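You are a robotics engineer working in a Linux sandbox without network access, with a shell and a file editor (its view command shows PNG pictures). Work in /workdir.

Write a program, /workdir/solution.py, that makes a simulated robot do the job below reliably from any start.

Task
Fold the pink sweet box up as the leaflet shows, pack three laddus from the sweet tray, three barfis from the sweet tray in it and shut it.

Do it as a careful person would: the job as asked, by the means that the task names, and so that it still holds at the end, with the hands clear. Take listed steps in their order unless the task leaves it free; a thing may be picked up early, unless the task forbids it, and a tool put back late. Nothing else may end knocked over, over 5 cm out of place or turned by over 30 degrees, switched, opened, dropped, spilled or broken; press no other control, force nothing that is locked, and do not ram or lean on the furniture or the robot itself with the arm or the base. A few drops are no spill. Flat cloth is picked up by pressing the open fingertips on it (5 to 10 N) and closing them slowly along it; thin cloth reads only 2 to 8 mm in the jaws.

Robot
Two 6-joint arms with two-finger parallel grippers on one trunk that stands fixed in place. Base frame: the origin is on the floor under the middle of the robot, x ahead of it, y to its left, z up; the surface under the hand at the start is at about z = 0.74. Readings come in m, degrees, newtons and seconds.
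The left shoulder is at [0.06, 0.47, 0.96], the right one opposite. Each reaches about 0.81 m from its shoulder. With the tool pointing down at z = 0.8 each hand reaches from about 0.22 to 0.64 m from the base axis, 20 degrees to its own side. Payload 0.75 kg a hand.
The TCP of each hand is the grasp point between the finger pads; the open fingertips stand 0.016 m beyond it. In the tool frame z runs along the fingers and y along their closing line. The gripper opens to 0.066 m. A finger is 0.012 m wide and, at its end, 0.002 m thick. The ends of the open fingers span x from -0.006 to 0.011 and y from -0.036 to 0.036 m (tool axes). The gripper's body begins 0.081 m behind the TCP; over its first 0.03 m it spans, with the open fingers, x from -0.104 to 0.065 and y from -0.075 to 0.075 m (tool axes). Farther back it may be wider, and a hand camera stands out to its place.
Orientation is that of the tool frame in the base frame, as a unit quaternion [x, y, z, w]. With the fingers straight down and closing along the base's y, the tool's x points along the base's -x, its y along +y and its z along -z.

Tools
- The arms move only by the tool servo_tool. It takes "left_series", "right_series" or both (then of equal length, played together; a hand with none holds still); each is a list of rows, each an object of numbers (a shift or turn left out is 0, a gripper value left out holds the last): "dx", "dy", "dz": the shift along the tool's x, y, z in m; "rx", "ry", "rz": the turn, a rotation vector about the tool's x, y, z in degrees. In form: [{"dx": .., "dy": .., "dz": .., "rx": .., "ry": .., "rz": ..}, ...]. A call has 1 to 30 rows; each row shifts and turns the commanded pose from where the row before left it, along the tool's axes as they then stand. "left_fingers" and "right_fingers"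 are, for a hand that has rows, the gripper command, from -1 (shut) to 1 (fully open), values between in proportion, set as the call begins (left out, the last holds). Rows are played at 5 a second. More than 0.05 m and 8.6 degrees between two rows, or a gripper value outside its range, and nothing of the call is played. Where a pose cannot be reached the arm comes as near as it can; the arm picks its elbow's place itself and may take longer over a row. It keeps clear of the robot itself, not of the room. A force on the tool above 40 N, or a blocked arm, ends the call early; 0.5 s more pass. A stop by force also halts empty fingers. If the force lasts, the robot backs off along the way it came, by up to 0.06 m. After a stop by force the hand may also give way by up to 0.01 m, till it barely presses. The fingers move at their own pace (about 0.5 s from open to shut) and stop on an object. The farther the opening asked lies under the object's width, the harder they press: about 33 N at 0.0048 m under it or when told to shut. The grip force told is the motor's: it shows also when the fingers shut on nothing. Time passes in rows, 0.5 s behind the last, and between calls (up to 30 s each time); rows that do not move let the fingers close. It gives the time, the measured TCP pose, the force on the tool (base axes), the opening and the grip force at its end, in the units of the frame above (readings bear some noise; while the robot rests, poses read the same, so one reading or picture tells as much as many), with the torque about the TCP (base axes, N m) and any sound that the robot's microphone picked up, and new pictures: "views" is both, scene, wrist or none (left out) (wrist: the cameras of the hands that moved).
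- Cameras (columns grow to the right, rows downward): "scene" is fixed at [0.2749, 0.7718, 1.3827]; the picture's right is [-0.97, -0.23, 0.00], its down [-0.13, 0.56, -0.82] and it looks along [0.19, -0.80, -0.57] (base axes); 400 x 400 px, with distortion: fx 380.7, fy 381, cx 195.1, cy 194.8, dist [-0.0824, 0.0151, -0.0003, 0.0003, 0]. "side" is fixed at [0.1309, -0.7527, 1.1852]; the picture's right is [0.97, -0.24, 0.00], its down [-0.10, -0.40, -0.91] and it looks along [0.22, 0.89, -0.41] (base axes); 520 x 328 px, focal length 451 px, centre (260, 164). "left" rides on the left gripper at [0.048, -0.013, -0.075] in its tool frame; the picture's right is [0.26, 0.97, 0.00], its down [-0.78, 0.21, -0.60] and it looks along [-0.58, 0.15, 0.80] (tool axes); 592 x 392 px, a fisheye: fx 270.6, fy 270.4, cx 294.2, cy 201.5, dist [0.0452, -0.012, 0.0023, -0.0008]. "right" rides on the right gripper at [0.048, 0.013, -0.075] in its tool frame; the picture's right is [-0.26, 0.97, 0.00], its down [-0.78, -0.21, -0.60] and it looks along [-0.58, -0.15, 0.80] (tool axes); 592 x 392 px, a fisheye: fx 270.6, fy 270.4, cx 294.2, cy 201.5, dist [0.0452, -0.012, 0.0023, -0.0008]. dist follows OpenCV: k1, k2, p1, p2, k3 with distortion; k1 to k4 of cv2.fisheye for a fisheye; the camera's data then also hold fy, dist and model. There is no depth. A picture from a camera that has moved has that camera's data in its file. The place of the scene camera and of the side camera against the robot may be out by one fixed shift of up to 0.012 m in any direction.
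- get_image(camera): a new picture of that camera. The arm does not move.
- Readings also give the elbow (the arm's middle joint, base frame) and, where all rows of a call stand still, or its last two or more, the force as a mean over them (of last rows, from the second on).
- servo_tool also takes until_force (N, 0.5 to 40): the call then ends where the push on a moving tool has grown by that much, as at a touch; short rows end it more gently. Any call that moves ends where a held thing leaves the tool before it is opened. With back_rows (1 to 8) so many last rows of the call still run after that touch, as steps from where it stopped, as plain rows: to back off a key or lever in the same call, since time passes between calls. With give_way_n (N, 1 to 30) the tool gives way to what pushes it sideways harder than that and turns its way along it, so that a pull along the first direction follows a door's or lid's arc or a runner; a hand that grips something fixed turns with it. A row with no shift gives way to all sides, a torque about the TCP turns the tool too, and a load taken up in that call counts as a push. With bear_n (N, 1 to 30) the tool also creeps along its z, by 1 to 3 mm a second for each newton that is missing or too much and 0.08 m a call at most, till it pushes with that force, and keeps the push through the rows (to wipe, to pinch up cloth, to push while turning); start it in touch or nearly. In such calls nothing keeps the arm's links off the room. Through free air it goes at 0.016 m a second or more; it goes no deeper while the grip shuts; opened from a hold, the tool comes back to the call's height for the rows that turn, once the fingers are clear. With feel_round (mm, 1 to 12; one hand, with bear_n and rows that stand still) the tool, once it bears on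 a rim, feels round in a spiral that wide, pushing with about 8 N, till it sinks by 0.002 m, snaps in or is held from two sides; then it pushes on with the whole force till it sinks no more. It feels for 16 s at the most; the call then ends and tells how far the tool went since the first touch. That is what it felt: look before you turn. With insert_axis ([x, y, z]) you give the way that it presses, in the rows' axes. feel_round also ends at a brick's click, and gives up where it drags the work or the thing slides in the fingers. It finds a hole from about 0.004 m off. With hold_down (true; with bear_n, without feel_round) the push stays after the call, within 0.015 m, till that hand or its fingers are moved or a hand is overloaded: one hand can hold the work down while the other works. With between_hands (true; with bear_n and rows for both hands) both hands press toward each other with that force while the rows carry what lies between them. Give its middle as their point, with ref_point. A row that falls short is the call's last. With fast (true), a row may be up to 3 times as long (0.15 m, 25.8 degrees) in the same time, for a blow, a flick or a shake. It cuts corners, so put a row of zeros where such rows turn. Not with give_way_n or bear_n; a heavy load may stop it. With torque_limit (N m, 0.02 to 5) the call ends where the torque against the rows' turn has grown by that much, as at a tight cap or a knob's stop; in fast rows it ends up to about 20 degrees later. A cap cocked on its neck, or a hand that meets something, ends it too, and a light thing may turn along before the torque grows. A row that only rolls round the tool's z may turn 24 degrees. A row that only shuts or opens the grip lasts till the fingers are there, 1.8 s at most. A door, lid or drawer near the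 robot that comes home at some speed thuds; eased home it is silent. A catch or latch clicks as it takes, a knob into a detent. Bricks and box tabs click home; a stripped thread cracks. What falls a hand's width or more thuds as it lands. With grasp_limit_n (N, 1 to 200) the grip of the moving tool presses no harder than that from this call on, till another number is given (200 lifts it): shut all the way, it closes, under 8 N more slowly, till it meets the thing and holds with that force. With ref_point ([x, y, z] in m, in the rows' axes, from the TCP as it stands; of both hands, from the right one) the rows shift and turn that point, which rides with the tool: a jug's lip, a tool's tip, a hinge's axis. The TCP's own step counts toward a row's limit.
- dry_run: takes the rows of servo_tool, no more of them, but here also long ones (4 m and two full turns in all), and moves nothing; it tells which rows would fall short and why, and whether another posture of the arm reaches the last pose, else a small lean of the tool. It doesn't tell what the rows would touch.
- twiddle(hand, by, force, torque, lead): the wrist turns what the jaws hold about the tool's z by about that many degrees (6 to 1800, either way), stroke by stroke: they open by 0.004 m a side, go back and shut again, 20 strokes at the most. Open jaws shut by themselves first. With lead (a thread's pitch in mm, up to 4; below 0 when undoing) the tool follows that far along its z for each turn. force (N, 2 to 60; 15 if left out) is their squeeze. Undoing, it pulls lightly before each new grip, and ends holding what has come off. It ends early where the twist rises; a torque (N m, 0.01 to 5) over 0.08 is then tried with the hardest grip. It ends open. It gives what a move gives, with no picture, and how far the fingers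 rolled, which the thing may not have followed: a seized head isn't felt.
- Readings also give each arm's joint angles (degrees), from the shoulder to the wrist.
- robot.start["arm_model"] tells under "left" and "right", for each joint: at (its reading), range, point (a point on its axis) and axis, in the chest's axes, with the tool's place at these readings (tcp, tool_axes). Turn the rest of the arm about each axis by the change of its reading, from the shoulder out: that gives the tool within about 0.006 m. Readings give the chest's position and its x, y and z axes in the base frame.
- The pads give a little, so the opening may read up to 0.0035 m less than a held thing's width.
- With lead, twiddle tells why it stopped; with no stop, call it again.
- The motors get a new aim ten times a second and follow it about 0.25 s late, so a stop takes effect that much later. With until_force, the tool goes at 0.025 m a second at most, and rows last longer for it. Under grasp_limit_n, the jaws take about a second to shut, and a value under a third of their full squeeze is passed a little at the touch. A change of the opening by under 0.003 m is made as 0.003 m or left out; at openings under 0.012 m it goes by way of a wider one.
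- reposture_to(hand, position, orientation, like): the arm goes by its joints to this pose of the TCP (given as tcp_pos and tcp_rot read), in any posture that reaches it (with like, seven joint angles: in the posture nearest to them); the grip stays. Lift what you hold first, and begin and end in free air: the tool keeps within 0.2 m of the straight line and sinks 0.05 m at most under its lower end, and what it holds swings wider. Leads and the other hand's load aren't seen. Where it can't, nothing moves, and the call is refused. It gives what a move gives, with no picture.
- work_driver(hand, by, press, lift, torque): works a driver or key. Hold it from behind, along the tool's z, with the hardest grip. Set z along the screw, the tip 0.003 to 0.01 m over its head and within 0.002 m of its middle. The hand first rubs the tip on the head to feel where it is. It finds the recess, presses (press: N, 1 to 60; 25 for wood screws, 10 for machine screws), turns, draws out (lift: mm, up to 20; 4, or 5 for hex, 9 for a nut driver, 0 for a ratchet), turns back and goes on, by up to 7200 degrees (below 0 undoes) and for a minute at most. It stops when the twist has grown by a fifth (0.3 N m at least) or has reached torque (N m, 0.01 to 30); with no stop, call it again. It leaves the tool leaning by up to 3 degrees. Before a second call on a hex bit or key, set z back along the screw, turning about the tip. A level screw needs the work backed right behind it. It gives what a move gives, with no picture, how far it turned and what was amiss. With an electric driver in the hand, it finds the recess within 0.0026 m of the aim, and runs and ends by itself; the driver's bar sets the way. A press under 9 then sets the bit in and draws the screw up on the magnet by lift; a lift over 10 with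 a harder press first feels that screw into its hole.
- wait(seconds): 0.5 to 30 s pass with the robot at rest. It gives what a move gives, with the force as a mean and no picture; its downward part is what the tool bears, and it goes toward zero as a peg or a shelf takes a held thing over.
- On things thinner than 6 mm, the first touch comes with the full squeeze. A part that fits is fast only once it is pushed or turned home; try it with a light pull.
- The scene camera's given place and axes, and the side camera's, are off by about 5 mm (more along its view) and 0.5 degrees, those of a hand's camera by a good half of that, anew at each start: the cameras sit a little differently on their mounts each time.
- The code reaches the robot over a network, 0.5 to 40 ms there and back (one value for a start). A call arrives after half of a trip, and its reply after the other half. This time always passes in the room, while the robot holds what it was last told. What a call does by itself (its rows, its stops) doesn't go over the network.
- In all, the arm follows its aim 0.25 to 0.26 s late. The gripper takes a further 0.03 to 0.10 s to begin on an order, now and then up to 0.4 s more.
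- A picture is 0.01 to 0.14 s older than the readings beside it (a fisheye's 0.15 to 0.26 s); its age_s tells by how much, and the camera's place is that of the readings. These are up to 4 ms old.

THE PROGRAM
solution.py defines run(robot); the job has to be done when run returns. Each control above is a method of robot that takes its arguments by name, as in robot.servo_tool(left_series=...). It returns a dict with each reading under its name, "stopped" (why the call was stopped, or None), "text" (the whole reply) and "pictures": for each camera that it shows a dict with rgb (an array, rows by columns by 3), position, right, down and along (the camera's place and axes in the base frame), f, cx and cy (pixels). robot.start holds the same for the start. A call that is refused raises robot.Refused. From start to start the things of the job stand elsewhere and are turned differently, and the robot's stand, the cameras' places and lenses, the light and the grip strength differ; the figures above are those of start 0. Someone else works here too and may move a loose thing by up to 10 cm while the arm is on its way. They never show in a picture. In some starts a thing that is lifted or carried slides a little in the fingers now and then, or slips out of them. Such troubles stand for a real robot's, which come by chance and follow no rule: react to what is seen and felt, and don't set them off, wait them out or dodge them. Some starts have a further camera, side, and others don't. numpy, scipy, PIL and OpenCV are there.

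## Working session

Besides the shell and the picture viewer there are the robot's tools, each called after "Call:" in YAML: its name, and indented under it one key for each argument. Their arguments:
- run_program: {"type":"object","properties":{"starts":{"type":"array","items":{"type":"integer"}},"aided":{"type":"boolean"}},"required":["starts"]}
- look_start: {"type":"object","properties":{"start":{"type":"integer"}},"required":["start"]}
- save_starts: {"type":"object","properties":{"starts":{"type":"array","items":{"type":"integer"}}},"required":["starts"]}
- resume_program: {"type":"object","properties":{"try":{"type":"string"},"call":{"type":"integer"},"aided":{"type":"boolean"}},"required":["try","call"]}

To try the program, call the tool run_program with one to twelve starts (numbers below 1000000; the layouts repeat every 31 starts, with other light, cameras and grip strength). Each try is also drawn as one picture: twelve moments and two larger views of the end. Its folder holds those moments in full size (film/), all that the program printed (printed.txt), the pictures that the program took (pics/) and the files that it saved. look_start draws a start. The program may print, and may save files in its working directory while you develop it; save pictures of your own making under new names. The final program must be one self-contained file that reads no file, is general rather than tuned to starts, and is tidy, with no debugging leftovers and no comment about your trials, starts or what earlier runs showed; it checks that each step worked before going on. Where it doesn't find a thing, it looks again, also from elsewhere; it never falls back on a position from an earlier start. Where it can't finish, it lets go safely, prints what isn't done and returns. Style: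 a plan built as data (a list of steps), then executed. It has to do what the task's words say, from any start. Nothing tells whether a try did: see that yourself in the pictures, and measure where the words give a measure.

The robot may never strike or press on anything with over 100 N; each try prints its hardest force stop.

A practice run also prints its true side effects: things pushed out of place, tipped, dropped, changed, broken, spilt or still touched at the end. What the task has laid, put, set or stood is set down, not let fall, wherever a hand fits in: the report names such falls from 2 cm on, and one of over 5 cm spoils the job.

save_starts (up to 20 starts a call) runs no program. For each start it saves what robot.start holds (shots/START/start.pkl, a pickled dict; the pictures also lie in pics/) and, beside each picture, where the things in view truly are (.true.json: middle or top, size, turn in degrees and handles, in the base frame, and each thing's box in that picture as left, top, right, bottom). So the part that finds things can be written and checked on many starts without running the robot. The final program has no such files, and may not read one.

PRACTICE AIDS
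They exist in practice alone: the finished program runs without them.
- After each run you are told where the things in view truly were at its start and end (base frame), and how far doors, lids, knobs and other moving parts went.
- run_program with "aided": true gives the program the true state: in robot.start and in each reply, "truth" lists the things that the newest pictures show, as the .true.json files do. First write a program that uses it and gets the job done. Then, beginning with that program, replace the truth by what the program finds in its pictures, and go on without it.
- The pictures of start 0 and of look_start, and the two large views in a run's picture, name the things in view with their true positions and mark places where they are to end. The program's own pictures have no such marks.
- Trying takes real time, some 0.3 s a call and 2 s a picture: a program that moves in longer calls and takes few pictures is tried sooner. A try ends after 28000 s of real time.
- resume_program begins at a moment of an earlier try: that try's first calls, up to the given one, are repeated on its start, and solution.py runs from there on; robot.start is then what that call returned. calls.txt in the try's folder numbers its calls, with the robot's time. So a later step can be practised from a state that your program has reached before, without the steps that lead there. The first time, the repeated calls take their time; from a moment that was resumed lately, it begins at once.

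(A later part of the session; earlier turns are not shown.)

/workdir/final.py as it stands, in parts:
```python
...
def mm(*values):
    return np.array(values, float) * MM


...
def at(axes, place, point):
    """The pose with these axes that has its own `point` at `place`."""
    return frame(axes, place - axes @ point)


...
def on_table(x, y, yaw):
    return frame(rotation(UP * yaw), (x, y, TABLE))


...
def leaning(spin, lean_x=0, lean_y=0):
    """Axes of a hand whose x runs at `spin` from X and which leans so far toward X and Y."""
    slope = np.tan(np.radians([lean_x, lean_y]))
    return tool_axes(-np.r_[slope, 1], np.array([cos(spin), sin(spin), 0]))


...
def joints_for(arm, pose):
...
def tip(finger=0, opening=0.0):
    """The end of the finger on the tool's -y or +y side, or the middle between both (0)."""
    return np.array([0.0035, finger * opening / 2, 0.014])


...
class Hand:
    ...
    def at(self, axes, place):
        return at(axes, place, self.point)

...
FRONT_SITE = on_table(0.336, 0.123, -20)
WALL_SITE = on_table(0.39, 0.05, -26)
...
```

```bash
cd /workdir; cat src/i_packing.py; cat dev.py; cat stub ed.py tb ar st
```

```text
# ----------------------------------------------------------------------- the tray and the sweets

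TRAY_LEFT_LIMIT = -0.10
TRAY_POSTS = ((0.33, -0.15, 1.05), (0.28, -0.02, 1.08), (0.42, -0.24, 1.05))
RIM_SPOTS = [(x, y) for x in (-82, 82) for y in (-37, 37)] + [(0, -122), (0, 122)]
SLOTS = {'laddu': [mm(x, 30) for x in (-49, 49, 0)], 'barfi': [mm(x, -14) for x in (-49, 49, 0)]}
SWEET_LEAN, SWEET_GRIP, TRAVEL_HEIGHT = 18, 3, 0.057


def tray_views(job):
    for eye in TRAY_POSTS:
        target = np.array([0.42, -0.14, TABLE]) if job.tray is None else job.tray[:3, 3]
        job.right.swing(job.local(aimed(eye, target, 0)), opening=WIDE_OPEN, look=True)
        yield job.right.view()


def find_tray(job):
    for view in tray_views(job):
        pose = fit_tray(view, job.tray)
        if pose is not None:
            job.tray = pose
            return
    raise Trouble('the tray is not to be seen')


def turned_like(pose, other):
    """The tray's pose, told with the one of its two ends ahead that is nearer to the other pose's."""
    return on_table(*pose[:2, 3], yaw_of(other) + wrap(yaw_of(pose) - yaw_of(other), 180))


def tray_route(job, goal):
    return [job.tray, *line(job.tray, turned_like(goal, job.tray), 0.008, 2.5)]


def shift_tray(job, goal):
    """Pinches the tray's rim and slides it to the goal."""
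    hand, route = job.right, tray_route(job, goal)
    grips = [at(leaning(flip + (90 if x else 0)), mm(x, y, 7.5), tip())
             for (x, y), flip in product(RIM_SPOTS, (0, 180))]
    grip = max(grips, key=lambda pose: room(hand.name, [place @ pose for place in (*route[::3], route[-1])]))
    hand.point = tip()
    hand.swing(job.local(shifted(job.tray @ grip, UP * 0.07)), opening=0.034, look=True)
    fit = fit_edges([hand.view()], TRAY, job.tray, {}, {}, (16, 10, 6, 4))
    if not (is_good(fit) and is_near(fit.pose, job.tray, 0.012, 6)):
        raise Trouble('the tray is not where it was')
    job.tray = fit.pose
    hand.through([job.local(job.tray @ grip)], free=True)
    hand.grip(0.001, 0.008, 4, grasp_limit_n=200)
    route = tray_route(job, goal)
    hand.move([job.local(place @ grip) for place in route[1:]])
    job.tray = route[-1]
    hand.let_go(0.025, 0.07)


def tray_is_aside(job):
    find_tray(job)
    go_home(job, job.right)
    return TRAY.points(job.tray, {})[:, 1].max() < TRAY_LEFT_LIMIT + 0.008


def put_tray_aside(job):
    find_tray(job)
    if job.tray_home is None:
        job.tray_home = job.tray
    if TRAY.points(job.tray, {})[:, 1].max() > TRAY_LEFT_LIMIT:
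        x, y = job.tray[:2, 3]
        shift_tray(job, on_table(np.clip(x, 0.39, 0.44), min(y, TRAY_LEFT_LIMIT - 0.088), 90))


def tray_is_home(job):
    find_tray(job)
    go_home(job, job.right)
    return is_near(job.tray, turned_like(job.tray_home, job.tray), 0.02, 10)


def put_tray_back(job):
    """Pushes the box off the tray's place, if it stands on it, and slides the tray there."""
    if tray_is_home(job):
        return
    inspect(job)
    x, y, _ = np.concatenate([TRAY.points(job.local(pose), {}) for pose in tray_route(job, job.tray_home)]).T
    overlap = y[np.abs(x) < 0.11].max(initial=-1) + 0.085
    if overlap > 0 and job.angles['inner'] > 70:
        stop_front(job, job.right)
        job.right.through([shifted(job.right.goal(), Y * overlap)], 0.006)
        job.box = job.box @ frame(origin=Y * overlap)
        job.right.through([shifted(job.right.goal(), mm(0, -20, 60))])
        inspect(job)
    shift_tray(job, job.tray_home)


def is_in_box(job, sweet):
    return (np.abs(job.local(sweet.pose)[:2, 3]) < INSIDE + 0.008).all()


def count_packed(job, kind):
    """Looks into the box and counts the sweets of this kind."""
    hand = job.right
    hand.point = tip()
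    hover(job, hand, hand.at(leaning(90, 0, -SWEET_LEAN), mm(0, -25, 135)), WIDE_OPEN)
    view = hand.view()
    sweets = [sweet for each in KINDS for sweet in find_sweets(view, each) if is_in_box(job, sweet)]
    job.packed = [(sweet.kind, job.local(sweet.pose)[:2, 3]) for sweet in sweets]
    return sum(sweet.kind == kind for sweet in sweets)


def free_slot(job, kind):
    taken = np.array([place for _, place in job.packed] + [(1, 1)])
    spare = list(grid((-0.05, 0.05), (-0.02, 0.034), step=0.006))
    return max(SLOTS[kind] + SLOTS['barfi'] + SLOTS['laddu'] + spare,
               key=lambda slot: min(length(taken - slot).min(), 0.039))


def grasp_on(sweet, spin):
    """The hand's pose on a sweet, in the sweet's frame; the hand leans back from its own x."""
    kind, axes = KINDS[sweet.kind], rotation(UP * (spin - 90)) @ leaning(90, 0, -SWEET_LEAN)
    return at(axes, UP * kind.height / 2 + axes[:, 2] * (kind.height / 2 - kind.grip) / cos(SWEET_LEAN), tip())


def choose_spin(job, sweet, others):
    """The way to take a sweet that the arm reaches, with room for the fingers and little turning."""
    obstacles = np.concatenate([BOX.points(job.box, job.angles)]
                               + [put(other.pose, KINDS[other.kind].hull) for other in others])

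    def merit(spin):
        pose = sweet.pose @ grasp_on(sweet, spin)
        fingers = put(pose, np.r_[finger_surface(-1, 0.056), finger_surface(1, 0.056), HAND_BODY])
        clearance = cKDTree(obstacles).query(fingers)[0].min() / MM - 8
        turn = wrap(yaw_of(sweet.pose) + spin - yaw_of(job.box) - 90)
        return min(room('right', [pose]), clearance, 3) - abs(turn) / 90

    return max(range(0, 360, 90 if sweet.kind == 'barfi' else 15), key=merit)


def take_sweet(job, kind):
    """Takes a sweet that is not yet packed; returns the hand's pose on it, its x along the sweet's Y."""
    hand = job.right
    for view in tray_views(job):
        sweets = [sweet for each in KINDS for sweet in find_sweets(view, each) if not is_in_box(job, sweet)]
        wanted = [sweet for sweet in sweets if sweet.kind == kind]
        if wanted:
            break
    else:
        raise Trouble(f'no {kind} is to be seen')
    sweet = min(wanted, key=lambda one: length(gap(one.pose, job.box)[:2]))
    grasp = grasp_on(sweet, choose_spin(job, sweet, [other for other in sweets if other is not sweet]))
    hand.point = tip()
    hand.swing(job.local(shifted(sweet.pose @ grasp, UP * 0.06)), opening=0.056, look=True)
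    seen, share = fit_sweet(hand.view(), kind, sweet.pose[:3, 3])
    step = gap(sweet.pose, seen.pose)
    if share < 0.5 or length(step[:2]) > 0.015:
        raise Trouble(f'the {kind} is not where it was')
    turn = wrap(step[5], 90) if kind == 'barfi' else 0
    pose = job.local(shifted(sweet.pose @ frame(rotation(UP * turn)), step[:3]) @ grasp)
    hand.through([shifted(pose, UP * 0.04), pose], 0.012, free=True)
    hand.grip(0.016, 0.05, 6, grasp_limit_n=SWEET_GRIP)
    return grasp_on(sweet, 90)


def pack(job, kind):
    hand = job.right
    grasp = take_sweet(job, kind)
    width = hand.reading('opening')
    place = shifted(grasp, np.r_[free_slot(job, kind), CARD])
    hand.through([shifted(hand.goal(), UP * (TRAVEL_HEIGHT - TRAY_FLOOR)),
                  shifted(place, UP * (TRAVEL_HEIGHT - CARD))], 0.018, free=True, holding=True, look=True)
    hand.check_hold(0.7 * width)
    sight_box(job, hand)
    hand.through([shifted(place, UP * (TRAVEL_HEIGHT - CARD)), place], holding=True)
    hand.stay(3, opening=width + 0.009)
    hand.rise(0.07)
"""practice harness: logs, compares with the truth, saves states; the program itself is final.py"""
import sys,os,pickle,glob,time,traceback,json
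import numpy as np
import final as F
from final import *
NAMES={'front wall':'front','wall top':'top','inner wall':'inner','back wall':'back','lid flap':'tuck','left lid wing':'left wing','right lid wing':'right wing'}
SHORT={'left side':'sL','right side':'sR','front':'fr','top':'top','inner':'in','back':'bk','lid':'lid','tuck':'tk','left front ear':'feL','right front ear':'feR','left back ear':'beL','right back ear':'beR','left wing':'wL','right wing':'wR'}
class S: n=0; box=None; ang={}; tray=None; sweets=[]; job=None; step=-1; last={}; log=None; dump=None; pics={}; fresh={}; tilt=0; z=0
def log(*a):
    if S.log is None: S.log=open('log.txt','w')
    print(*a,file=S.log,flush=True)
def tag():
    st=[f.name for f in traceback.extract_stack() if f.filename.endswith('final.py')]
    return '>'.join(s for s in st if s not in('run','carry_out','move','through','play','stay','call','<genexpr>','<lambda>'))
def truth(r):
    th=r.get('truth')
    if not th: return ''
    out=''; S.fresh={}
    for e in th:
        if e['name']=='pink sweet box':
            S.box=on_table(*e['centre'][:2],e['yaw']); S.tilt=e['tilt']; t='[%d,%d,%d,%d%s]'%(*np.round(np.array(e['centre'])*1e3),e['yaw'],',t%s'%e['tilt'] if e['tilt'] else '')
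            if t!=S.last.get('b'): out+=t
            S.last['b']=t
        elif e['name']=='sweet tray': S.tray=on_table(*e['centre'][:2],e['yaw'])
        elif 'now' in e and e['name'].startswith('pink'):
            n=e['name'][15:]; n=NAMES.get(n,n); S.fresh[n]=e['now']
            if abs(e['now']-S.last.get(n,0))>=1.5: out+=' %s%d'%(SHORT[n],round(e['now'])); S.last[n]=e['now']
            S.ang[n]=e['now']
    S.sweets=[e for e in th if e['name'] in KINDS]
    return out
class Proxy:
    def __init__(s,robot): s.r=robot; s.start=robot.start; s.Refused=robot.Refused
    def __getattr__(s,name):
        def call(**k):
            try: r=getattr(s.r,name)(**k)
            except s.Refused as e: log('REFUSED',name,tag(),e); raise
            S.n+=1; out=[]
            for c,p in (r.get('pictures') or {}).items(): p['file']='%s/pics/%03d_%s.png'%(os.getcwd(),S.n,c)
            job=S.job; old=job.reply; job.reply=r
            for h in job.hands.values():
                if h.name+'_series' in k:
                    e=h.miss()*1e3; f=np.array(r[h.name+'_wrist_force'])@job.box[:3,:3]
                    out+=['%s%d e%.1f,%.1f,%.1f F%.0f,%.0f,%.0f o%.1f/%.0f'%(h.name[0].upper(),len(k[h.name+'_series']),*e,*f,r[h.name+'_opening']*1e3,r[h.name+'_grip_force'])]
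            job.reply=old
            extra={a[:30]:str(b)[:110] for a,b in r.items() if not a.startswith(('left_','right_','chest','stopped ')) and a not in('text','truth','pictures','clock') and b and 'allow' not in a and 'so far' not in a}
            log(S.n,'%.0fs'%r['clock'],tag(),*out,truth(r),extra or '')
            return r
        return call
def err(T,Tt,period=360):
    if Tt is None or T is None: return ''
    return 'err %.1f,%.1f,%.1f'%(*(T[:2,3]-Tt[:2,3])*1e3,wrap(yaw_of(T)-yaw_of(Tt),period))
def pz(T): return '(%.0f,%.0f,%.1f)'%(*T[:2,3]*1e3,yaw_of(T))
def vdump(kind,views,**k):
    if S.dump is None: S.dump=open('vision.pkl','wb')
    pickle.dump(dict(kind=kind,n=S.n,step=S.step,tag=tag(),views=[({a:b for a,b in v.lens.items() if a!='rgb'},v.pose,[f.astype('f4') for f in v.fingers]) for v in views],tbox=S.box,tang=dict(S.ang),fresh=dict(S.fresh),ttray=S.tray,sweets=S.sweets,**k),S.dump); S.dump.flush()
def wrapf(name):
    def deco(w):
        f=getattr(F,name); setattr(F,name,lambda *a,**k:w(f,*a,**k))
    return deco
@wrapf('fit_box')
def _(f,views,pose,angles,doubts):
    t=time.process_time(); fit=f(views,pose,angles,doubts); vdump('box',views,pose=pose,angles=dict(angles),doubts=doubts,fit=tuple(fit)); ranges=[n for d in doubts for n in d]
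    log('   fit_box',pz(fit.pose),err(fit.pose,S.box),'m%d s%.2f'%(fit.matched,fit.support),*['%s %.0f/%s'%(SHORT[n],fit.angles[n],S.fresh.get(n,'?')) for n in ranges],'%.1fs'%(time.process_time()-t)); return fit
@wrapf('fit_edges')
def _(f,views,shape,pose,angles,*a):
    fit=f(views,shape,pose,angles,*a); caller=sys._getframe(2).f_code.co_name
    if caller not in('fit_box',):
        vdump('edges',views,shape=shape.colour,pose=pose,angles=dict(angles),args=a,caller=caller,fit=tuple(fit))
        if caller!='fit_camera': log('   ',caller,pz(fit.pose),'moved %.1f,%.1f,%.1f'%(*gap(pose,fit.pose)[:2]*1e3,gap(pose,fit.pose)[5]),err(fit.pose,S.box) if shape is BOX else err(fit.pose,S.tray,180),'m%d s%.2f'%(fit.matched,fit.support))
        else: log('    fit_camera',pz(fit.pose),'m%d s%.2f'%(fit.matched,fit.support))
    return fit
def serr(sw):
    c=[e for e in S.sweets if e['name']==sw.kind]
    if not c: return ''
    e=min(c,key=lambda e:length(np.array(e['centre'][:2])-sw.pose[:2,3])); return '%.1f,%.1f'%tuple((sw.pose[:2,3]-e['centre'][:2])*1e3)+(',%.0f'%wrap(yaw_of(sw.pose)-e['yaw'],90) if sw.kind=='barfi' else '')
@wrapf('find_sweets')
def _(f,view,kind):
    r=f(view,kind); vdump('sweets',[view],what=kind); log('    find',kind,*[pz(s.pose)+serr(s) for s in r]); return r
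@wrapf('fit_sweet')
def _(f,view,kind,place):
    r=f(view,kind,place)
    if sys._getframe(2).f_code.co_name!='find_sweets': vdump('sweet',[view],what=kind,place=place); log('    fit',kind,pz(r[0].pose),serr(r[0]),'%.2f'%r[1])
    return r
@wrapf('solve_arms')
def _(f,sightings,box):
    r=f(sightings,box); pickle.dump((sightings,box,S.box),open('sightings%d.pkl'%sightings[-1].round,'wb'))
    for n,(o,m) in r[0].items(): log('    cal',n,np.round(np.degrees(o),2),np.round(m[:3,3]*1e3,1),np.round(gap(np.eye(4),m)[3:],2))
    log('    cal box',pz(r[1]),err(r[1],S.box),'misfit %.2f'%r[2],len(sightings)); return r
_init=F.Trouble.__init__
def _ti(s,*a): _init(s,*a); log('!! TROUBLE',*a,tag())
F.Trouble.__init__=_ti
def key(r): return np.r_[r['clock']/1e3,r['left_tcp_pos'],r['right_tcp_pos']]
def save(job,label):
    r,rep=job.robot,job.reply; job.robot=job.reply=None
    pickle.dump((key(rep),S.n,S.step,label,job,S.ang,S.box,S.tray),open('state_%03d.pkl'%S.n,'wb')); job.robot,job.reply=r,rep
def restore(robot,load=None):
    best=pickle.load(open('/workdir/runs/'+load,'rb')) if load else None
    for f in [] if load else sorted(glob.glob('/workdir/runs/*/state_*.pkl'),reverse=True)[:3000]:
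        try: st=pickle.load(open(f,'rb'))
        except Exception: continue
        if np.abs(st[0]-key(robot.start)).max()<.0006: best=st; log('resumed',f); break
    _,S.n,S.step,_,job,S.ang,S.box,S.tray=best
    for k,v in vars(Job(robot)).items():
        if not hasattr(job,k): setattr(job,k,v)
    job.robot,job.reply=robot,robot.start; job.in_step=not load
    return job
class Done(BaseException): pass
def main(robot,stop=99,tries=None,hook=None,load=None,n=0,pre=None,step=None):
    rb=Proxy(robot); first=0; truth(robot.start)
    if tries: F.TRIES=tries
    for c,p in (robot.start.get('pictures') or {}).items(): p['file']='%s/pics/000_%s.png'%(os.getcwd(),c)
    if robot.start['clock']>0.5: job=restore(rb,load); first=S.step if step is None else step; S.n=n or S.n
    else: job=Job(rb)
    S.job=job; co=F.carry_out; idx={id(s):i for i,s in enumerate(F.PLAN)}
    if hook: return hook(job)
    if pre: pre(job)
    def carry_out(_,step,*a):
        i=idx.get(id(step),S.step)
        if i<first: return None
        if i>=stop: raise Done
        S.step=i; save(job,step.name); log('=== %d %s @%d'%(i,step.name,S.n)); return co(job,step,*a)
    F.carry_out=carry_out
    try: F.run(rb)
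    except Done: S.step=stop; save(job,'stop')
    except Exception: log(traceback.format_exc()); raise
    log('END',S.n,'%.0fs'%job.reply['clock'],'cpu %.0f'%time.process_time(),{SHORT[k]:round(v) for k,v in S.ang.items()})
#!/bin/bash
cd /workdir; ./build
cat > solution.py <<E
import sys; sys.path.insert(0,'/workdir')
import dev
def run(robot): dev.main(robot,$1)
E
import glob
def sub(f,*pairs):
    f=glob.glob('/workdir/src/'+f+'*')[0]; s=open(f).read()
    for a,b in zip(pairs[::2],pairs[1::2]):
        assert s.count(a)==1,(f,a,s.count(a)); s=s.replace(a,b)
    open(f,'w').write(s)
def redef(f,name,new):
    """replaces a top-level def"""
    import re
    f=glob.glob('/workdir/src/'+f+'*')[0]; s=open(f).read()
    m=re.search(r'^def %s\(.*?(?=^\S|\Z)'%name,s,re.S|re.M); assert m,name
    body=m.group(0); tail=body[len(body.rstrip('\n')):]
    open(f,'w').write(s[:m.start()]+new.strip('\n')+(tail if new.strip() else '')+s[m.end():])
#!/bin/bash
# troubles and repeated steps of runs matching $1
for d in /workdir/runs/$1*; do echo "## $(basename $d) $(grep -a '^END' $d/log.txt | cut -c1-22)"; awk '/^=== /{s=$2} /!!|REFUSED|Error|stopped|heard.*thud/{if($0!~/held thing left.*/||s!=12) print s": "$0}' $d/log.txt | grep -av "^[0-9]*: [0-9]* .*'stopped'" | cut -c1-${2:-170}; done
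#!/bin/bash
# ar RUN pattern before after : log lines round the first matches
d=$(ls -d /workdir/runs/$1* | head -1)
grep -a -m ${5:-1} -B${3:-8} -A${4:-4} "$2" $d/log.txt | sed 's/ o0.0\/2[0-9]//g; s/inspect>watch.*o6[0-9.]*\/0/watch/; s/hand out of reach, appro[a-z]*/ OOR/' | cut -c1-${6:-230}
#!/bin/bash
# st run from to : the calls of these steps
d=$(ls -d /workdir/runs/$1* | head -1)
awk -v a=$2 -v b=${3:-$2} '/^=== /{on=($2>=a&&$2<=b)} on' $d/log.txt | sed 's/ o0.0\/2[0-9]//g; s/check>inspect>watch.*o6[0-9.]*\/0/watch/' | cut -c1-${4:-170}
```

```bash
cd /workdir; for s in 1 2 3 4; do echo "# $s"; ./st 068_start$s 3 4 150 | grep -a "lift_edge\|===" | sed 's/fold_side>//; s/o[0-9.]*\/[0-9]*//' | head -22; done
```

```text
# 1
=== 3 fold up the left side @58
63 174s lift_edge L3 e-1.2,-1.9,-0.7 F0,1,1   
64 177s lift_edge L11 e-5.0,0.5,3.8 F-22,-8,23  [341,102,741,-90] 
65 181s lift_edge L15 e17.6,-10.0,-2.7 F-2,-1,0  [340,102,741,-90] 
66 182s lift_edge L5 e-1.2,0.4,-1.1 F2,2,-2   
67 183s lift_edge L2 e0.2,-1.5,-0.7 F1,-0,2   
68 186s lift_edge L11 e-5.0,0.9,3.6 F-23,-10,24   
69 190s lift_edge L15 e17.1,-8.1,-2.0 F-2,-1,1  [340,101,741,-90] 
70 191s lift_edge L5 e-0.6,-0.3,0.0 F2,2,-2   
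71 192s lift_edge L2 e0.6,0.1,0.5 F-0,1,0   
72 195s lift_edge L11 e-5.1,1.5,3.8 F-21,-8,22   
73 198s lift_edge L15 e17.5,-8.0,-2.0 F-2,-2,0  [340,100,741,-90] 
74 200s lift_edge L5 e-0.7,1.2,-0.5 F2,2,-2   
89 239s lift_edge L3 e0.4,-1.7,0.7 F0,0,1   
90 242s lift_edge L11 e-2.4,0.5,3.8 F-21,-8,25   
91 245s lift_edge L15 e1.4,-1.3,-3.0 F-10,-1,2  [339,98,741,-89] sL37 
92 247s lift_edge L5 e0.7,0.4,0.4 F1,1,-1   sL13 
=== 4 fold up the right side @102
107 285s lift_edge R3 e0.9,0.5,2.4 F-0,0,0   
108 288s lift_edge R11 e-1.9,-0.9,0.7 F15,-2,7   
109 292s lift_edge R15 e3.6,0.0,-4.6 F17,-4,2   sR32 
110 293s lift_edge R5 e2.2,1.0,-2.0 F-3,3,-2   sR11 
# 2
=== 3 fold up the left side @59
64 176s lift_edge L3 e-0.4,-0.5,1.4 F1,0,1   
65 178s lift_edge L11 e-5.5,0.9,3.4 F-23,-9,27   
66 182s lift_edge L15 e15.8,-8.2,-2.3 F-1,-1,-0  [342,99,741,-88] 
67 183s lift_edge L5 e-0.9,2.2,0.1 F3,2,-1   
68 184s lift_edge L2 e-2.0,-1.1,-1.4 F1,0,0   
69 187s lift_edge L11 e-6.3,1.8,3.4 F-22,-10,25   
70 191s lift_edge L15 e16.1,-7.6,-1.6 F-2,-1,1  [341,98,741,-88] 
71 192s lift_edge L5 e-0.4,1.9,0.7 F2,1,-1   
72 193s lift_edge L2 e-1.1,0.0,-0.2 F-0,0,1   
73 196s lift_edge L11 e-4.8,2.5,3.2 F-21,-8,23   
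74 199s lift_edge L15 e17.9,-8.8,-2.3 F-3,-2,1   
75 201s lift_edge L5 e-0.1,1.4,0.5 F2,2,-2   
90 239s lift_edge L3 e-2.1,0.7,-0.4 F1,1,1   
91 242s lift_edge L11 e-4.5,1.4,3.7 F-23,-8,23   
92 245s lift_edge L15 e17.7,-7.0,-1.2 F-2,-1,0  [341,98,741,-88] sL2 
93 247s lift_edge L5 e0.5,1.3,-0.3 F2,2,-1   
94 248s lift_edge L2 e1.1,-1.1,-0.3 F-0,0,1   
95 251s lift_edge L11 e-4.2,1.1,3.3 F-21,-7,22   
96 254s lift_edge L15 e5.4,-0.6,-2.4 F-8,-1,1  [341,98,741,-87] sL41 
97 256s lift_edge L5 e0.2,3.6,1.3 F2,1,-2   sL16 
=== 4 fold up the right side @107
# 3
=== 3 fold up the left side @58
63 170s lift_edge L3 e-1.2,-1.3,0.0 F-1,1,2   
64 173s lift_edge L11 e-1.8,0.4,3.6 F3,2,3   {'stopped': 'stopped in row 11 (left hand): the force on the tool passed its limit at 40
79 194s lift_edge L3 e0.1,-0.5,0.2 F0,0,1   
80 196s lift_edge L11 e0.5,1.2,3.8 F-16,-4,18   
81 200s lift_edge L15 e-2.2,-0.2,-2.0 F-11,-0,2   sL36 
82 201s lift_edge L5 e0.8,0.6,1.2 F2,2,-1   sL13 
=== 4 fold up the right side @92
97 239s lift_edge R3 e-0.3,0.1,0.4 F-0,0,0   
98 242s lift_edge R11 e-1.6,1.4,1.3 F19,-2,12   
99 246s lift_edge R15 e4.1,0.9,-6.5 F18,-3,3  [344,100,741,-90] sR30 
100 247s lift_edge R5 e1.3,2.1,-3.8 F-3,2,-1   sR10 
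# 4
=== 3 fold up the left side @78
83 214s lift_edge L3 e-2.5,-1.2,-1.7 F0,-0,1   
84 217s lift_edge L11 e1.8,0.1,3.5 F-16,-4,17  [337,92,741,-88] 
85 221s lift_edge L15 e-4.4,-0.4,-4.9 F-13,-1,3   sL31 
86 222s lift_edge L5 e0.6,0.5,-0.8 F2,2,-2   sL10 
=== 4 fold up the right side @96
101 260s lift_edge R3 e1.5,-0.1,1.4 F-1,1,2   
102 263s lift_edge R11 e0.4,1.5,3.6 F21,-5,12   
103 267s lift_edge R15 e2.3,0.7,-2.2 F19,-5,6  [339,90,741,-88] sR38 
104 268s lift_edge R5 e0.3,0.8,-1.2 F-4,3,-2   sR14 
```

```bash
cd /workdir; ./ar 068_start1 "out of reach" 7 3 1 420; grep -n "def \|22" dry2.py | head -40; cat dall.py | head -40
```

```text
306 710s fold_front R12 e-14.0,3.8,-1.4 F-4,-3,7 o8.5/31 [373,63,741,-21] 
307 713s fold_front>lock_front>hover>swing L10 e-0.5,2.4,0.9 F-1,1,-1  
    sight_box (377,59,-21.5) moved -1.3,0.3,4.5 err 3.8,-4.3,-0.5 m140 s0.67
308 714s fold_front>lock_front>hover L3 e0.8,1.1,-0.1 F-1,3,0  
309 715s fold_front>lock_front L4 e0.7,0.7,-0.5 F1,-0,1  
310 717s fold_front>lock_front R3 e-13.9,3.7,-1.3 F-4,-3,8 o8.7/10 [373,64,741,-21] 
311 719s fold_front>lock_front L8 e0.8,0.4,4.3 F-2,2,29 [373,63,742,-21] 
312 721s fold_front>lock_front R3 e-13.2,3.2,-0.8 F0,0,1 o50.3/0 [373,64,742,-21] in84 {'right  OOR': "row 1 (row 1: the arm can't take that pose from this posture; short by 0.0 m and 3.0 degrees)"}
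!! TROUBLE a pose is out of reach fold_front>lock_front
313 722s stand_back>renew  
314 723s stand_back>renew [373,63,742,-21] 
6:def tpose(th,n):
9:def tray_of(th):
16:LOW=np.radians([-175,-104,22,-175,5,-175]); HIGH=np.radians([175,70,178,175,126,175])
21:def play(job,moves,free=False,look=False,holding=False,**k):
46:def find_sweets(job,kind):
51:def survey(job):
55:def dry(s,skip=lambda i,st:False,jit=None):
from dry2 import *
from multiprocessing import Pool
import io,contextlib
def one(s):
    b=io.StringIO()
    with contextlib.redirect_stdout(b): dry(s,lambda i,st: 3<=i<=15 and False)
    return b.getvalue()
if __name__=='__main__':
    S=[int(a) for a in sys.argv[1:]] or range(31)
    with Pool(2) as p:
        for o in p.imap(one,S):
            print('\n'.join(l for l in o.split('\n') if l and not any(k in l for k in ("16 l bring>shift_box>take_wall {'plat': 10}","16 l bring>shift_box {'box'","16 lr bring>watch {'fing'","22 l shut_lid {'box'"))),flush=True)
```

```bash
cd /workdir; cat dry2.py; cat vd.py
```

```text
"""offline: runs the plan kinematically on a layout and prints tight margins"""
import sys,tr,traceback
import final as F
from final import *
np.set_printoptions(suppress=True,precision=1,linewidth=200)
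def tpose(th,n):
    b=[e for e in th if e['name']==n]
    return on_table(*b[0]['centre'][:2],b[0]['yaw']) if b else None
def tray_of(th):
    T=tpose(th,'sweet tray')
    if T is not None: return T
    l,b=[np.mean([e['centre'] for e in th if e['name']==n],0) for n in('laddu','barfi')]
    return on_table(*(l+b)[:2]/2,np.degrees(np.arctan2(*(b-l)[1::-1])))
BODY=HAND_BODY[HAND_BODY[:,2]<-.0805]
FILL={n:(lambda G:G[p.outside(G)<1e-9])(grid(*zip(p.corners.min(0)[:2],p.corners.max(0)[:2]),(0,0),step=.005)[::2]) for n,p in BOX.panels.items()}
LOW=np.radians([-175,-104,22,-175,5,-175]); HIGH=np.radians([175,70,178,175,126,175])
LIM=dict(jump=8,q2=2,q3=3,q4=8,q5=10,q6=8,arms=20,plat=12,table=25,box=12,leaf=12,fing=6)
class Rb:
    class Refused(Exception): pass
STAT={}
def play(job,moves,free=False,look=False,holding=False,**k):
    m={}; low=lambda k,v:m.__setitem__(k,min(m.get(k,1e9),v)); fr=BOX.frames(job.angles)
    st=[f.name for f in traceback.extract_stack() if f.filename.endswith('final.py')]; tag='>'.join(st)
    cl=np.concatenate([put(job.box@fr[n],FILL[n]) for n in fr]); bx=cKDTree(cl)
    for h,mv in moves.items():
        if mv.opening is not None: h.w=mv.opening
        h.push=job.box[:3,:3]@h.pushes(mv)[-1]
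    for i in range(max(len(v.path) for v in moves.values())):
        for h,mv in moves.items():
            q=joints_for(h.name,job.box@mv.path[min(i,len(mv.path)-1)]); low('jump',30-np.degrees(np.abs(q-h.aim).max())); h.aim=q
            for j in range(1,6): low('q%d'%(j+1),np.degrees(min(q[j]-LOW[j],HIGH[j]-q[j])))
            T=tool_pose(h.name,q); b=put(T,BODY); f=put(T,np.r_[finger_surface(-1,h.w),finger_surface(1,h.w)][::3]); P=np.r_[b,f]
            low('plat',1e3*np.hypot(np.maximum(P[:,0]-.18,0),np.maximum(P[:,2]-.835,0)).min()); low('table',1e3*(b[:,2].min()-TABLE)); low('box',1e3*bx.query(b)[0].min())
            low('leaf',1e3*((.625-P[:,0])*.94+(P[:,2]-.74)*.34).min())
            if 'swing' in st or 'watch' in st: low('fing',1e3*min(bx.query(f)[0].min(),f[:,2].min()-TABLE))
        low('arms',1e3*arms_apart(*(tool_pose(h.name,h.aim) for h in job.hands.values())))
    job.calls+=1
    bad={k:round(v) for k,v in m.items() if v<LIM[k]}
    if bad: job.bad.append(' '.join(['  ',job.step,''.join(h.name[0] for h in moves),tag.replace('>move','').replace('>through',''),str(bad)]))
F.Job.play=play; F.Job.wait=lambda j,s:None; F.Hand.pose=F.Hand.goal
F.Hand.joints=lambda h:h.aim; F.Hand.check_hold=lambda *a:None; F.Hand.view=lambda h:h.job
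_rd=F.Hand.reading; F.Hand.reading=lambda h,n:.035 if n=='opening' else _rd(h,n)
F.inspect=lambda job,r=None:F.watch(job); F.sight_box=lambda *a:None
F.fit_tray=lambda job,g:job.T if g is None else g
F.fit_edges=lambda v,s,p,*a:Fit(p,{},0,0,100,1); F.fit_camera=lambda *a:Fit(0,{},0,0,0,1)
def find_sweets(job,kind):
    S=[Sweet(kind,job.tray@frame(rotation(UP*5*(y//75)),mm(-37.5 if kind=='laddu' else 37.5,y,4))) for y in(-75,0,75)]
    n=job.n[kind]; S.sort(key=lambda one:length(gap(one.pose,job.box)[:2]))
    return S[n:]+[Sweet(kind,job.box@frame(origin=np.r_[s,0])) for s in SLOTS[kind][:n]]
F.find_sweets=find_sweets; F.fit_sweet=lambda job,k,p:(min(find_sweets(job,k),key=lambda s:length(s.pose[:3,3]-p)),1)
def survey(job):
    F.watch(job)
    for h in job.hands.values():
        c=job.calls; F.sight_blank(job,h,0); job.info.append('%s%d'%(h.name[0],job.calls-c-1))
def dry(s,skip=lambda i,st:False,jit=None):
    rb=Rb(); rb.start=tr.start(s); job=Job(rb); th=tr.truth(s); job.box=tpose(th,'pink sweet box'); job.T=tray_of(th); job.calls=0; job.bad=[]; job.info=[]; job.n=dict(laddu=0,barfi=0)
    for h in job.hands.values(): h.w=.066
    for i,st in enumerate(PLAN):
        job.step='%d'%i
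        if skip(i,st): continue
        try:
            if st.site is not None:
                c=job.calls; bring(job,st.site)
                if job.calls>c: job.info.append('bring%d:%d'%(i,job.calls-c))
                if jit is not None: job.box=shifted(st.site@frame(rotation(UP*jit[2])),(jit[0],jit[1],0))
            (survey if st.action is F.survey else st.action)(job,*st.arguments)
            if st.action is pack: job.n[st.arguments[0]]+=1
            if st.action is not F.survey: st.check(job)
            else: F.watch(job)
        except Trouble as e: job.bad.append('   TROUBLE %s %s'%(st.name,e))
    print(s,job.calls,*job.info); print('\n'.join(job.bad)) if job.bad else 0
    return job
if __name__=='__main__': dry(int(sys.argv[1]))
"""vision dumps: load(run) -> list of dicts; show(d) draws the fit"""
IDX={}
import json,pickle,glob,sys,os
import final as F
from final import *
np.set_printoptions(suppress=True,precision=1,linewidth=200)
def load(run):
    out=[]
    for d in sorted(glob.glob('/workdir/runs/%s*'%run)):
        if not os.path.exists(d+'/vision.pkl'): continue
        f=open(d+'/vision.pkl','rb')
        while True:
            try: x=pickle.load(f); x['run']=os.path.basename(d); out.append(x)
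            except EOFError: break
    return out
def pic(l,d):
    if d['run'] not in IDX: IDX[d['run']]=[(f[:-4]+'png',np.r_[j['position'],j['along'],j.get('age_s',0)]) for f in sorted(glob.glob('/workdir/runs/%s/pics/*.json'%d['run'])) if 'true' not in f for j in [json.load(open(f))]]
    k=np.r_[l['position'],l['along'],l.get('age_s',0)]; f=min(IDX[d['run']],key=lambda e:np.abs(e[1]-k).sum())[0]; l['path']=f
    return dict(l,rgb=cv2.imread(f)[...,::-1].copy())
def views(d): return [View(pic(l,d),*p) for l,*p in d['views']]
def draw(v,shape,pose,angles,cam=None,scale=1.6):
    cam=v.pose if cam is None else cam
    im=cv2.resize(v.lens['rgb'][...,::-1],None,fx=scale,fy=scale,interpolation=cv2.INTER_CUBIC); e=v.edges(shape,pose,angles,cam); o,c,s=v.match(shape.colour,e,3)
    for p,oo,cc,ss,ol in zip(e.pixel,o,c,s,e.outline):
        col=(128,128,128) if not ss else (0,255,0) if cc>.3 and abs(oo)<2.5 else (0,0,255) if ol else (255,128,0)
        cv2.circle(im,tuple(np.int32((p+.5)*scale-.5)),1,col,-1)
    return cv2.rotate(im,cv2.ROTATE_180)
def show(ds,cols=2,scale=1.2,prior=False):
    ims=[]
    for d in ds:
        fit=Fit(*d['fit'])
        for v,c in zip(views(d),fit.cameras):
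            sh=TRAY if d.get('shape')=='tray' else BOX
            im=draw(v,sh,d['pose'],d['angles'],None,scale) if prior else draw(v,sh,fit.pose,fit.angles,c,scale)
            cv2.putText(im,'%s %d %s m%d s%.2f'%(d['run'],d['n'],d['tag'][:30],fit.matched,fit.support),(3,14),0,.5,(0,255,255),1); ims.append(im)
    while len(ims)%cols: ims.append(ims[0]*0)
    cv2.imwrite('/workdir/v/m.png',np.vstack([np.hstack(ims[i:i+cols]) for i in range(0,len(ims),cols)]))
if __name__=='__main__':
    D=load(sys.argv[1]); show([[d for d in D if d['n']==int(n) and 'fit' in d][-1] for n in sys.argv[2:]])
```

```bash
cd /workdir; cat > x2.py <<'E'
from final import *
np.set_printoptions(suppress=True,precision=1,linewidth=200)
for site in (WALL_SITE,on_table(.373,.063,-21),FRONT_SITE):
  for lean in (0,10,22):
    p=site@at(leaning(180,lean),mm(15,-65.6,20),tip()); print(lean,np.degrees(joints_for('right',p)))
E
python x2.py; grep -a "cal right\|cal left" runs/068_start*/log.txt | cut -c1-140; grep -a "^312\|^311" runs/068_start1/calls.txt | cut -c1-400
```

```text
0 [54.9 53.6 59.2  0.  67.2 80.9]
10 [51.2 55.7 55.8 10.3 71.  73.6]
22 [47.  59.9 50.  21.5 77.7 67. ]
0 [56.6 54.5 57.4  0.  68.1 77.6]
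10 [52.9 57.2 52.8 10.  73.1 70.7]
22 [48.9 62.3 45.1 20.8 81.2 65.1]
0 [62.7 64.8 36.6  0.  78.5 82.7]
10 [59.2 68.  31.1  9.9 82.9 77.8]
22 [55.2 79.1 11.2 21.3 95.2 76.1]
runs/068_start1/log.txt:    cal left [ 1.84 -0.63  0.42 -5.2  -1.59 -1.63] [-0.7 -0.1  2.2] [-0.11 -0.1  -0.07]
runs/068_start1/log.txt:    cal right [-0.65  0.47 -0.32 -0.56  0.97  1.82] [-1.5  0.1  0.1] [-0.09 -0.08 -0.03]
runs/068_start1/log.txt:    cal left [ 1.87 -0.65  0.49 -5.28 -1.65 -1.54] [-0.3 -0.7  1.8] [-0.24 -0.15 -0.12]
runs/068_start1/log.txt:    cal right [-0.63  0.25 -0.08 -0.77  0.94  2.  ] [-0.8 -0.2  0.8] [-0.13 -0.05 -0.01]
runs/068_start2/log.txt:    cal left [ 0.88 -0.68  0.53 -1.99 -2.31 -0.87] [1.3 2.9 0.7] [-0.15  0.35  0.22]
runs/068_start2/log.txt:    cal right [-1.51 -0.19 -0.19  2.13  1.35  1.6 ] [-0.5 -3.4 -0.9] [-0.01  0.03  0.04]
runs/068_start2/log.txt:    cal left [ 0.63 -0.43  0.4  -1.96 -2.36 -1.38] [ 0.9  3.4 -0.7] [-0.15  0.34  0.21]
runs/068_start2/log.txt:    cal right [-1.54 -0.24 -0.03  2.09  1.41  1.34] [-0.6 -2.8 -3.4] [-0.08 -0.03 -0.  ]
runs/068_start3/log.txt:    cal left [-0.56 -0.03 -0.17  1.63 -0.19 -3.1 ] [0.9 1.  1.2] [-0.13  0.27  0.15]
runs/068_start3/log.txt:    cal right [-1.1   0.34 -0.52  2.41  1.49  1.28] [-1.8  0.1  4.1] [ 0.02 -0.16 -0.09]
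runs/068_start3/log.txt:    cal left [-0.47 -0.05 -0.09  1.65 -0.29 -2.94] [1.3 1.  1.2] [-0.15  0.26  0.14]
runs/068_start3/log.txt:    cal right [-1.18  0.17 -0.45  2.37  1.54  1.36] [-1.3 -0.2  5.8] [ 0.07 -0.2  -0.12]
runs/068_start4/log.txt:    cal left [-0.8   0.44 -0.68  4.33 -1.41 -0.01] [-1.7  1.3 -2.1] [-0.19 -0.08 -0.04]
runs/068_start4/log.txt:    cal right [ 0.56  0.47 -0.64 -1.27 -1.98 -0.38] [0.6 0.3 0.2] [0.11 0.13 0.09]
runs/068_start4/log.txt:    cal left [-0.87  0.43 -0.59  4.43 -1.63 -0.11] [-1.3  1.2 -2.1] [-0.21 -0.11 -0.07]
runs/068_start4/log.txt:    cal right [ 0.53  0.5  -0.57 -1.38 -2.11 -0.28] [ 1.1  1.1 -1.2] [0.11 0.09 0.05]
311 718.7 s servo_tool
312 721.0 s servo_tool
```

```bash
cd /workdir; cat > solution.py <<'E'
import numpy as np
def run(robot):
    def p(r):
        print({k:v for k,v in r.items() if k not in('text','pictures','truth') and ('right' in k or not k.startswith(('left','chest')))})
    p(robot.start)
    z=[dict(dx=0.,dy=0.,dz=0.,rx=0.,ry=0.,rz=0.)]*3
    print(robot.dry_run(right_series=z)['text'])
    r=robot.servo_tool(right_series=z,right_fingers=2*.05/.066-1,grasp_limit_n=200); p(r)
    r=robot.servo_tool(right_series=z); p(r)
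    r=robot.servo_tool(right_series=z); p(r)
E
cat runs/068_start1/calls.txt | sed -n 308,314p
```

```text
308 714.0 s servo_tool
309 715.4 s servo_tool
310 716.6 s servo_tool
311 718.7 s servo_tool
312 721.0 s servo_tool
313 721.8 s reposture_to
314 722.6 s reposture_to
```

Call:
resume_program:
  try: "068_start1"
  call: 311
  aided: true

```text
start 1: the program ran to its end; ended at 723 s after 4 calls; force stops 0; side effects: sw tray was pushed out of place; sweet box roll is still touched; picture: runs/069_start1/film.png
truly, at the start (base frame, m): pink sweet box middle [0.369, 0.205, 0.741], turned -86.0 degrees; laddu middle [0.444, -0.122, 0.76], turned -69.0 degrees; pink sweet box inside top [0.37, 0.205, 0.743], turned -86.0 degrees; laddu middle [0.509, -0.084, 0.76], turned -109.0 degrees; laddu middle [0.573, -0.046, 0.76], turned -149.0 degrees; barfi middle [0.47, -0.019, 0.754], turned 122.0 degrees; barfi middle [0.534, 0.02, 0.754], turned 117.0 degrees; barfi middle [0.405, -0.057, 0.754], turned 127.0 degrees; pink sweet box right front ear middle [0.284, 0.084, 0.741], turned to -0.0 degrees (shut 90.0, open 0.0); pink sweet box front wall middle [0.277, 0.198, 0.741], turned to -0.0 degrees (shut 90.0, open 0.0); pink sweet box right side middle [0.378, 0.092, 0.741], turned to 0.0 degrees (shut 90.0, open 0.0); pink sweet box wall top middle [0.251, 0.196, 0.741], turned to -0.0 degrees (shut 90.0, open 0.0); pink sweet box inner wall middle [0.226, 0.194, 0.741], turned to 0.0 degrees (shut 90.0, open 0.0); pink sweet box right back ear middle [0.468, 0.099, 0.741], turned to 0.0 degrees (shut 90.0, open 0.0); sweet tray middle [0.489, -0.051, 0.747], turned 121.0 degrees; pink sweet box back wall middle [0.46, 0.212,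 0.741], turned to -0.0 degrees (shut 90.0, open 0.0)
truly, at the end (base frame, m): pink sweet box middle [0.373, 0.063, 0.742], turned -21.0 degrees; laddu middle [0.366, -0.221, 0.76], turned -96.0 degrees; pink sweet box inside top [0.374, 0.065, 0.743], turned -21.0 degrees; laddu middle [0.446, -0.198, 0.76], turned -126.0 degrees; laddu middle [0.521, -0.178, 0.76], turned -165.0 degrees; barfi middle [0.428, -0.128, 0.754], turned 101.0 degrees; barfi middle [0.502, -0.114, 0.754], turned 92.0 degrees; barfi middle [0.361, -0.147, 0.754], turned 99.0 degrees; pink sweet box front wall middle [0.348, -0.001, 0.764], turned to 89.4 degrees (shut 90.0, open 0.0); pink sweet box inner wall middle [0.351, 0.005, 0.764], turned to 84.4 degrees (shut 90.0, open 0.0); pink sweet box wall top middle [0.349, 0.002, 0.786], turned to 94.9 degrees (shut 90.0, open 0.0); pink sweet box left front ear middle [0.291, 0.025, 0.763], turned to 89.6 degrees (shut 90.0, open 0.0); pink sweet box right front ear middle [0.408, -0.021, 0.764], turned to 89.6 degrees (shut 90.0, open 0.0); pink sweet box left side middle [0.289, 0.096, 0.764], turned to 91.7 degrees (shut 90.0, open 0.0); pink sweet box right side middle [0.459, 0.03, 0.764], turned to 89.8 degrees (shut 90.0, open 0.0); pink sweet box left back ear middle [0.338, 0.159, 0.763], turned to 65.9 degrees (shut 90.0, open 0.0)
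truly, parts that move: pink sweet box right front ear turns from 90 (shut) to 0 (open) degrees: -0 at the start, -8.8 to 139.8 on the way, 89.6 at the end; pink sweet box front wall turns from 90 (shut) to 0 (open) degrees: -0 at the start, -0 to 90.1 on the way, 89.4 at the end; pink sweet box right side turns from 90 (shut) to 0 (open) degrees: 0 at the start, 0 to 138.6 on the way, 89.8 at the end; pink sweet box wall top turns from 90 (shut) to 0 (open) degrees: -0 at the start, -0 to 94.9 on the way, 94.9 at the end; pink sweet box inner wall turns from 90 (shut) to 0 (open) degrees: 0 at the start, 0 to 109.9 on the way, 84.4 at the end; pink sweet box right back ear turns from 90 (shut) to 0 (open) degrees: 0 at the start, -8.8 to 132.4 on the way, 77.4 at the end; pink sweet box back wall turns from 90 (shut) to 0 (open) degrees: -0 at the start, -0.6 to 0.2 on the way, 0 at the end; pink sweet box left side turns from 90 (shut) to 0 (open) degrees: 0 at the start, 0 to 140.9 on the way, 91.7 at the end
alse, False, False, False, False], 'tcp': [0.3226, 0.1438, 0.0946], 'tool_axes': [[-1.0, 0.0023, 0.0093], [0.0024, 0.9999, 0.012], [-0.0092, 0.012, -0.9999]]}, 'right': {'at': [52.05, 16.86, 0.0, 69.19, 0.05, 94.94, 51.76], 'range': [[-175.0, 175.0], [-104.0, 70.0], [0.0, 0.0], [2.0, 178.0], [-175.0, 175.0], [-105.0, 126.0], [-175.0, 175.0]], 'point': [[0.06, -0.47, -0.048], [0.06, -0.47, 0.0], [0.06, -0.47, 0.0], [0.1486, -0.3564, 0.2698], [0.2712, -0.1991, 0.2836], [0.3326, -0.1204, 0.2905], [0.3314, -0.1218, 0.1858]], 'axis': [[0.0, 0.0, 1.0], [-0.7886, 0.6149, 0.0], [0.0, 0.0, 0.0], [-0.7886, 0.6149, 0.0], [0.6135, 0.7867, 0.0689], [-0.7886, 0.6149, 0.0009], [-0.0114, -0.0132, -0.9998]], 'slides': [False, False, False, False, False, False, False], 'tcp': [0.3304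, -0.123, 0.0908], 'tool_axes': [[-0.9999, -0.0043, 0.0106], [-0.0044, 0.9999, -0.0131], [-0.0106, -0.0132, -0.9999]]}}}
every row is in reach
{'stopped': None, 'clock': 721.0, 'right_tcp_pos': [0.3635, -0.0017, 0.7594], 'right_tcp_rot': [0.178, 0.964, 0.057, -0.188], 'right_wrist_force': [-1.3, -0.7, 0.2], 'right_mean force': [-0.95, -0.84, -0.21], 'right_wrist_torque': [-0.03, 0.03, -0.02], 'right_opening': 0.0503, 'right_grip_force': 0.1, 'right_joint angles': [49.4, 61.1, 0.0, 50.3, 22.8, 75.3, 63.1], 'right_elbow': [0.2499, -0.2491, 1.0531], 'right hand out of reach, approached as far as the arm can': "row 1 (row 1: the arm can't take that pose from this posture; short by 0.0 m and 3.0 degrees)", "right joints allow a turn about the tool's z of": [110.0, -230.0]}
{'stopped': None, 'clock': 722.2, 'right_tcp_pos': [0.3635, -0.0017, 0.7594], 'right_tcp_rot': [0.178, 0.964, 0.057, -0.188], 'right_wrist_force': [-0.5, 0.0, -1.1], 'right_mean force': [0.14, 0.06, 0.34], 'right_wrist_torque': [-0.05, 0.01, 0.02], 'right_opening': 0.0503, 'right_grip_force': 0.0, 'right_joint angles': [49.4, 61.1, 0.0, 50.3, 22.8, 75.3, 63.1], 'right_elbow': [0.2499, -0.2491, 1.0531], "right joints allow a turn about the tool's z of": [110.0, -230.0]}
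{'stopped': None, 'clock': 723.4, 'right_tcp_pos': [0.3636, -0.0015, 0.7593], 'right_tcp_rot': [0.178, 0.964, 0.057, -0.187], 'right_wrist_force': [0.9, 1.4, 0.2], 'right_mean force': [0.17, 0.0, 0.12], 'right_wrist_torque': [-0.06, 0.07, 0.03], 'right_opening': 0.0503, 'right_grip_force': 0.1, 'right_joint angles': [49.4, 61.1, 0.0, 50.2, 22.8, 75.2, 63.1], 'right_elbow': [0.2499, -0.2491, 1.0531], "right joints allow a turn about the tool's z of": [110.0, -230.0]}
```

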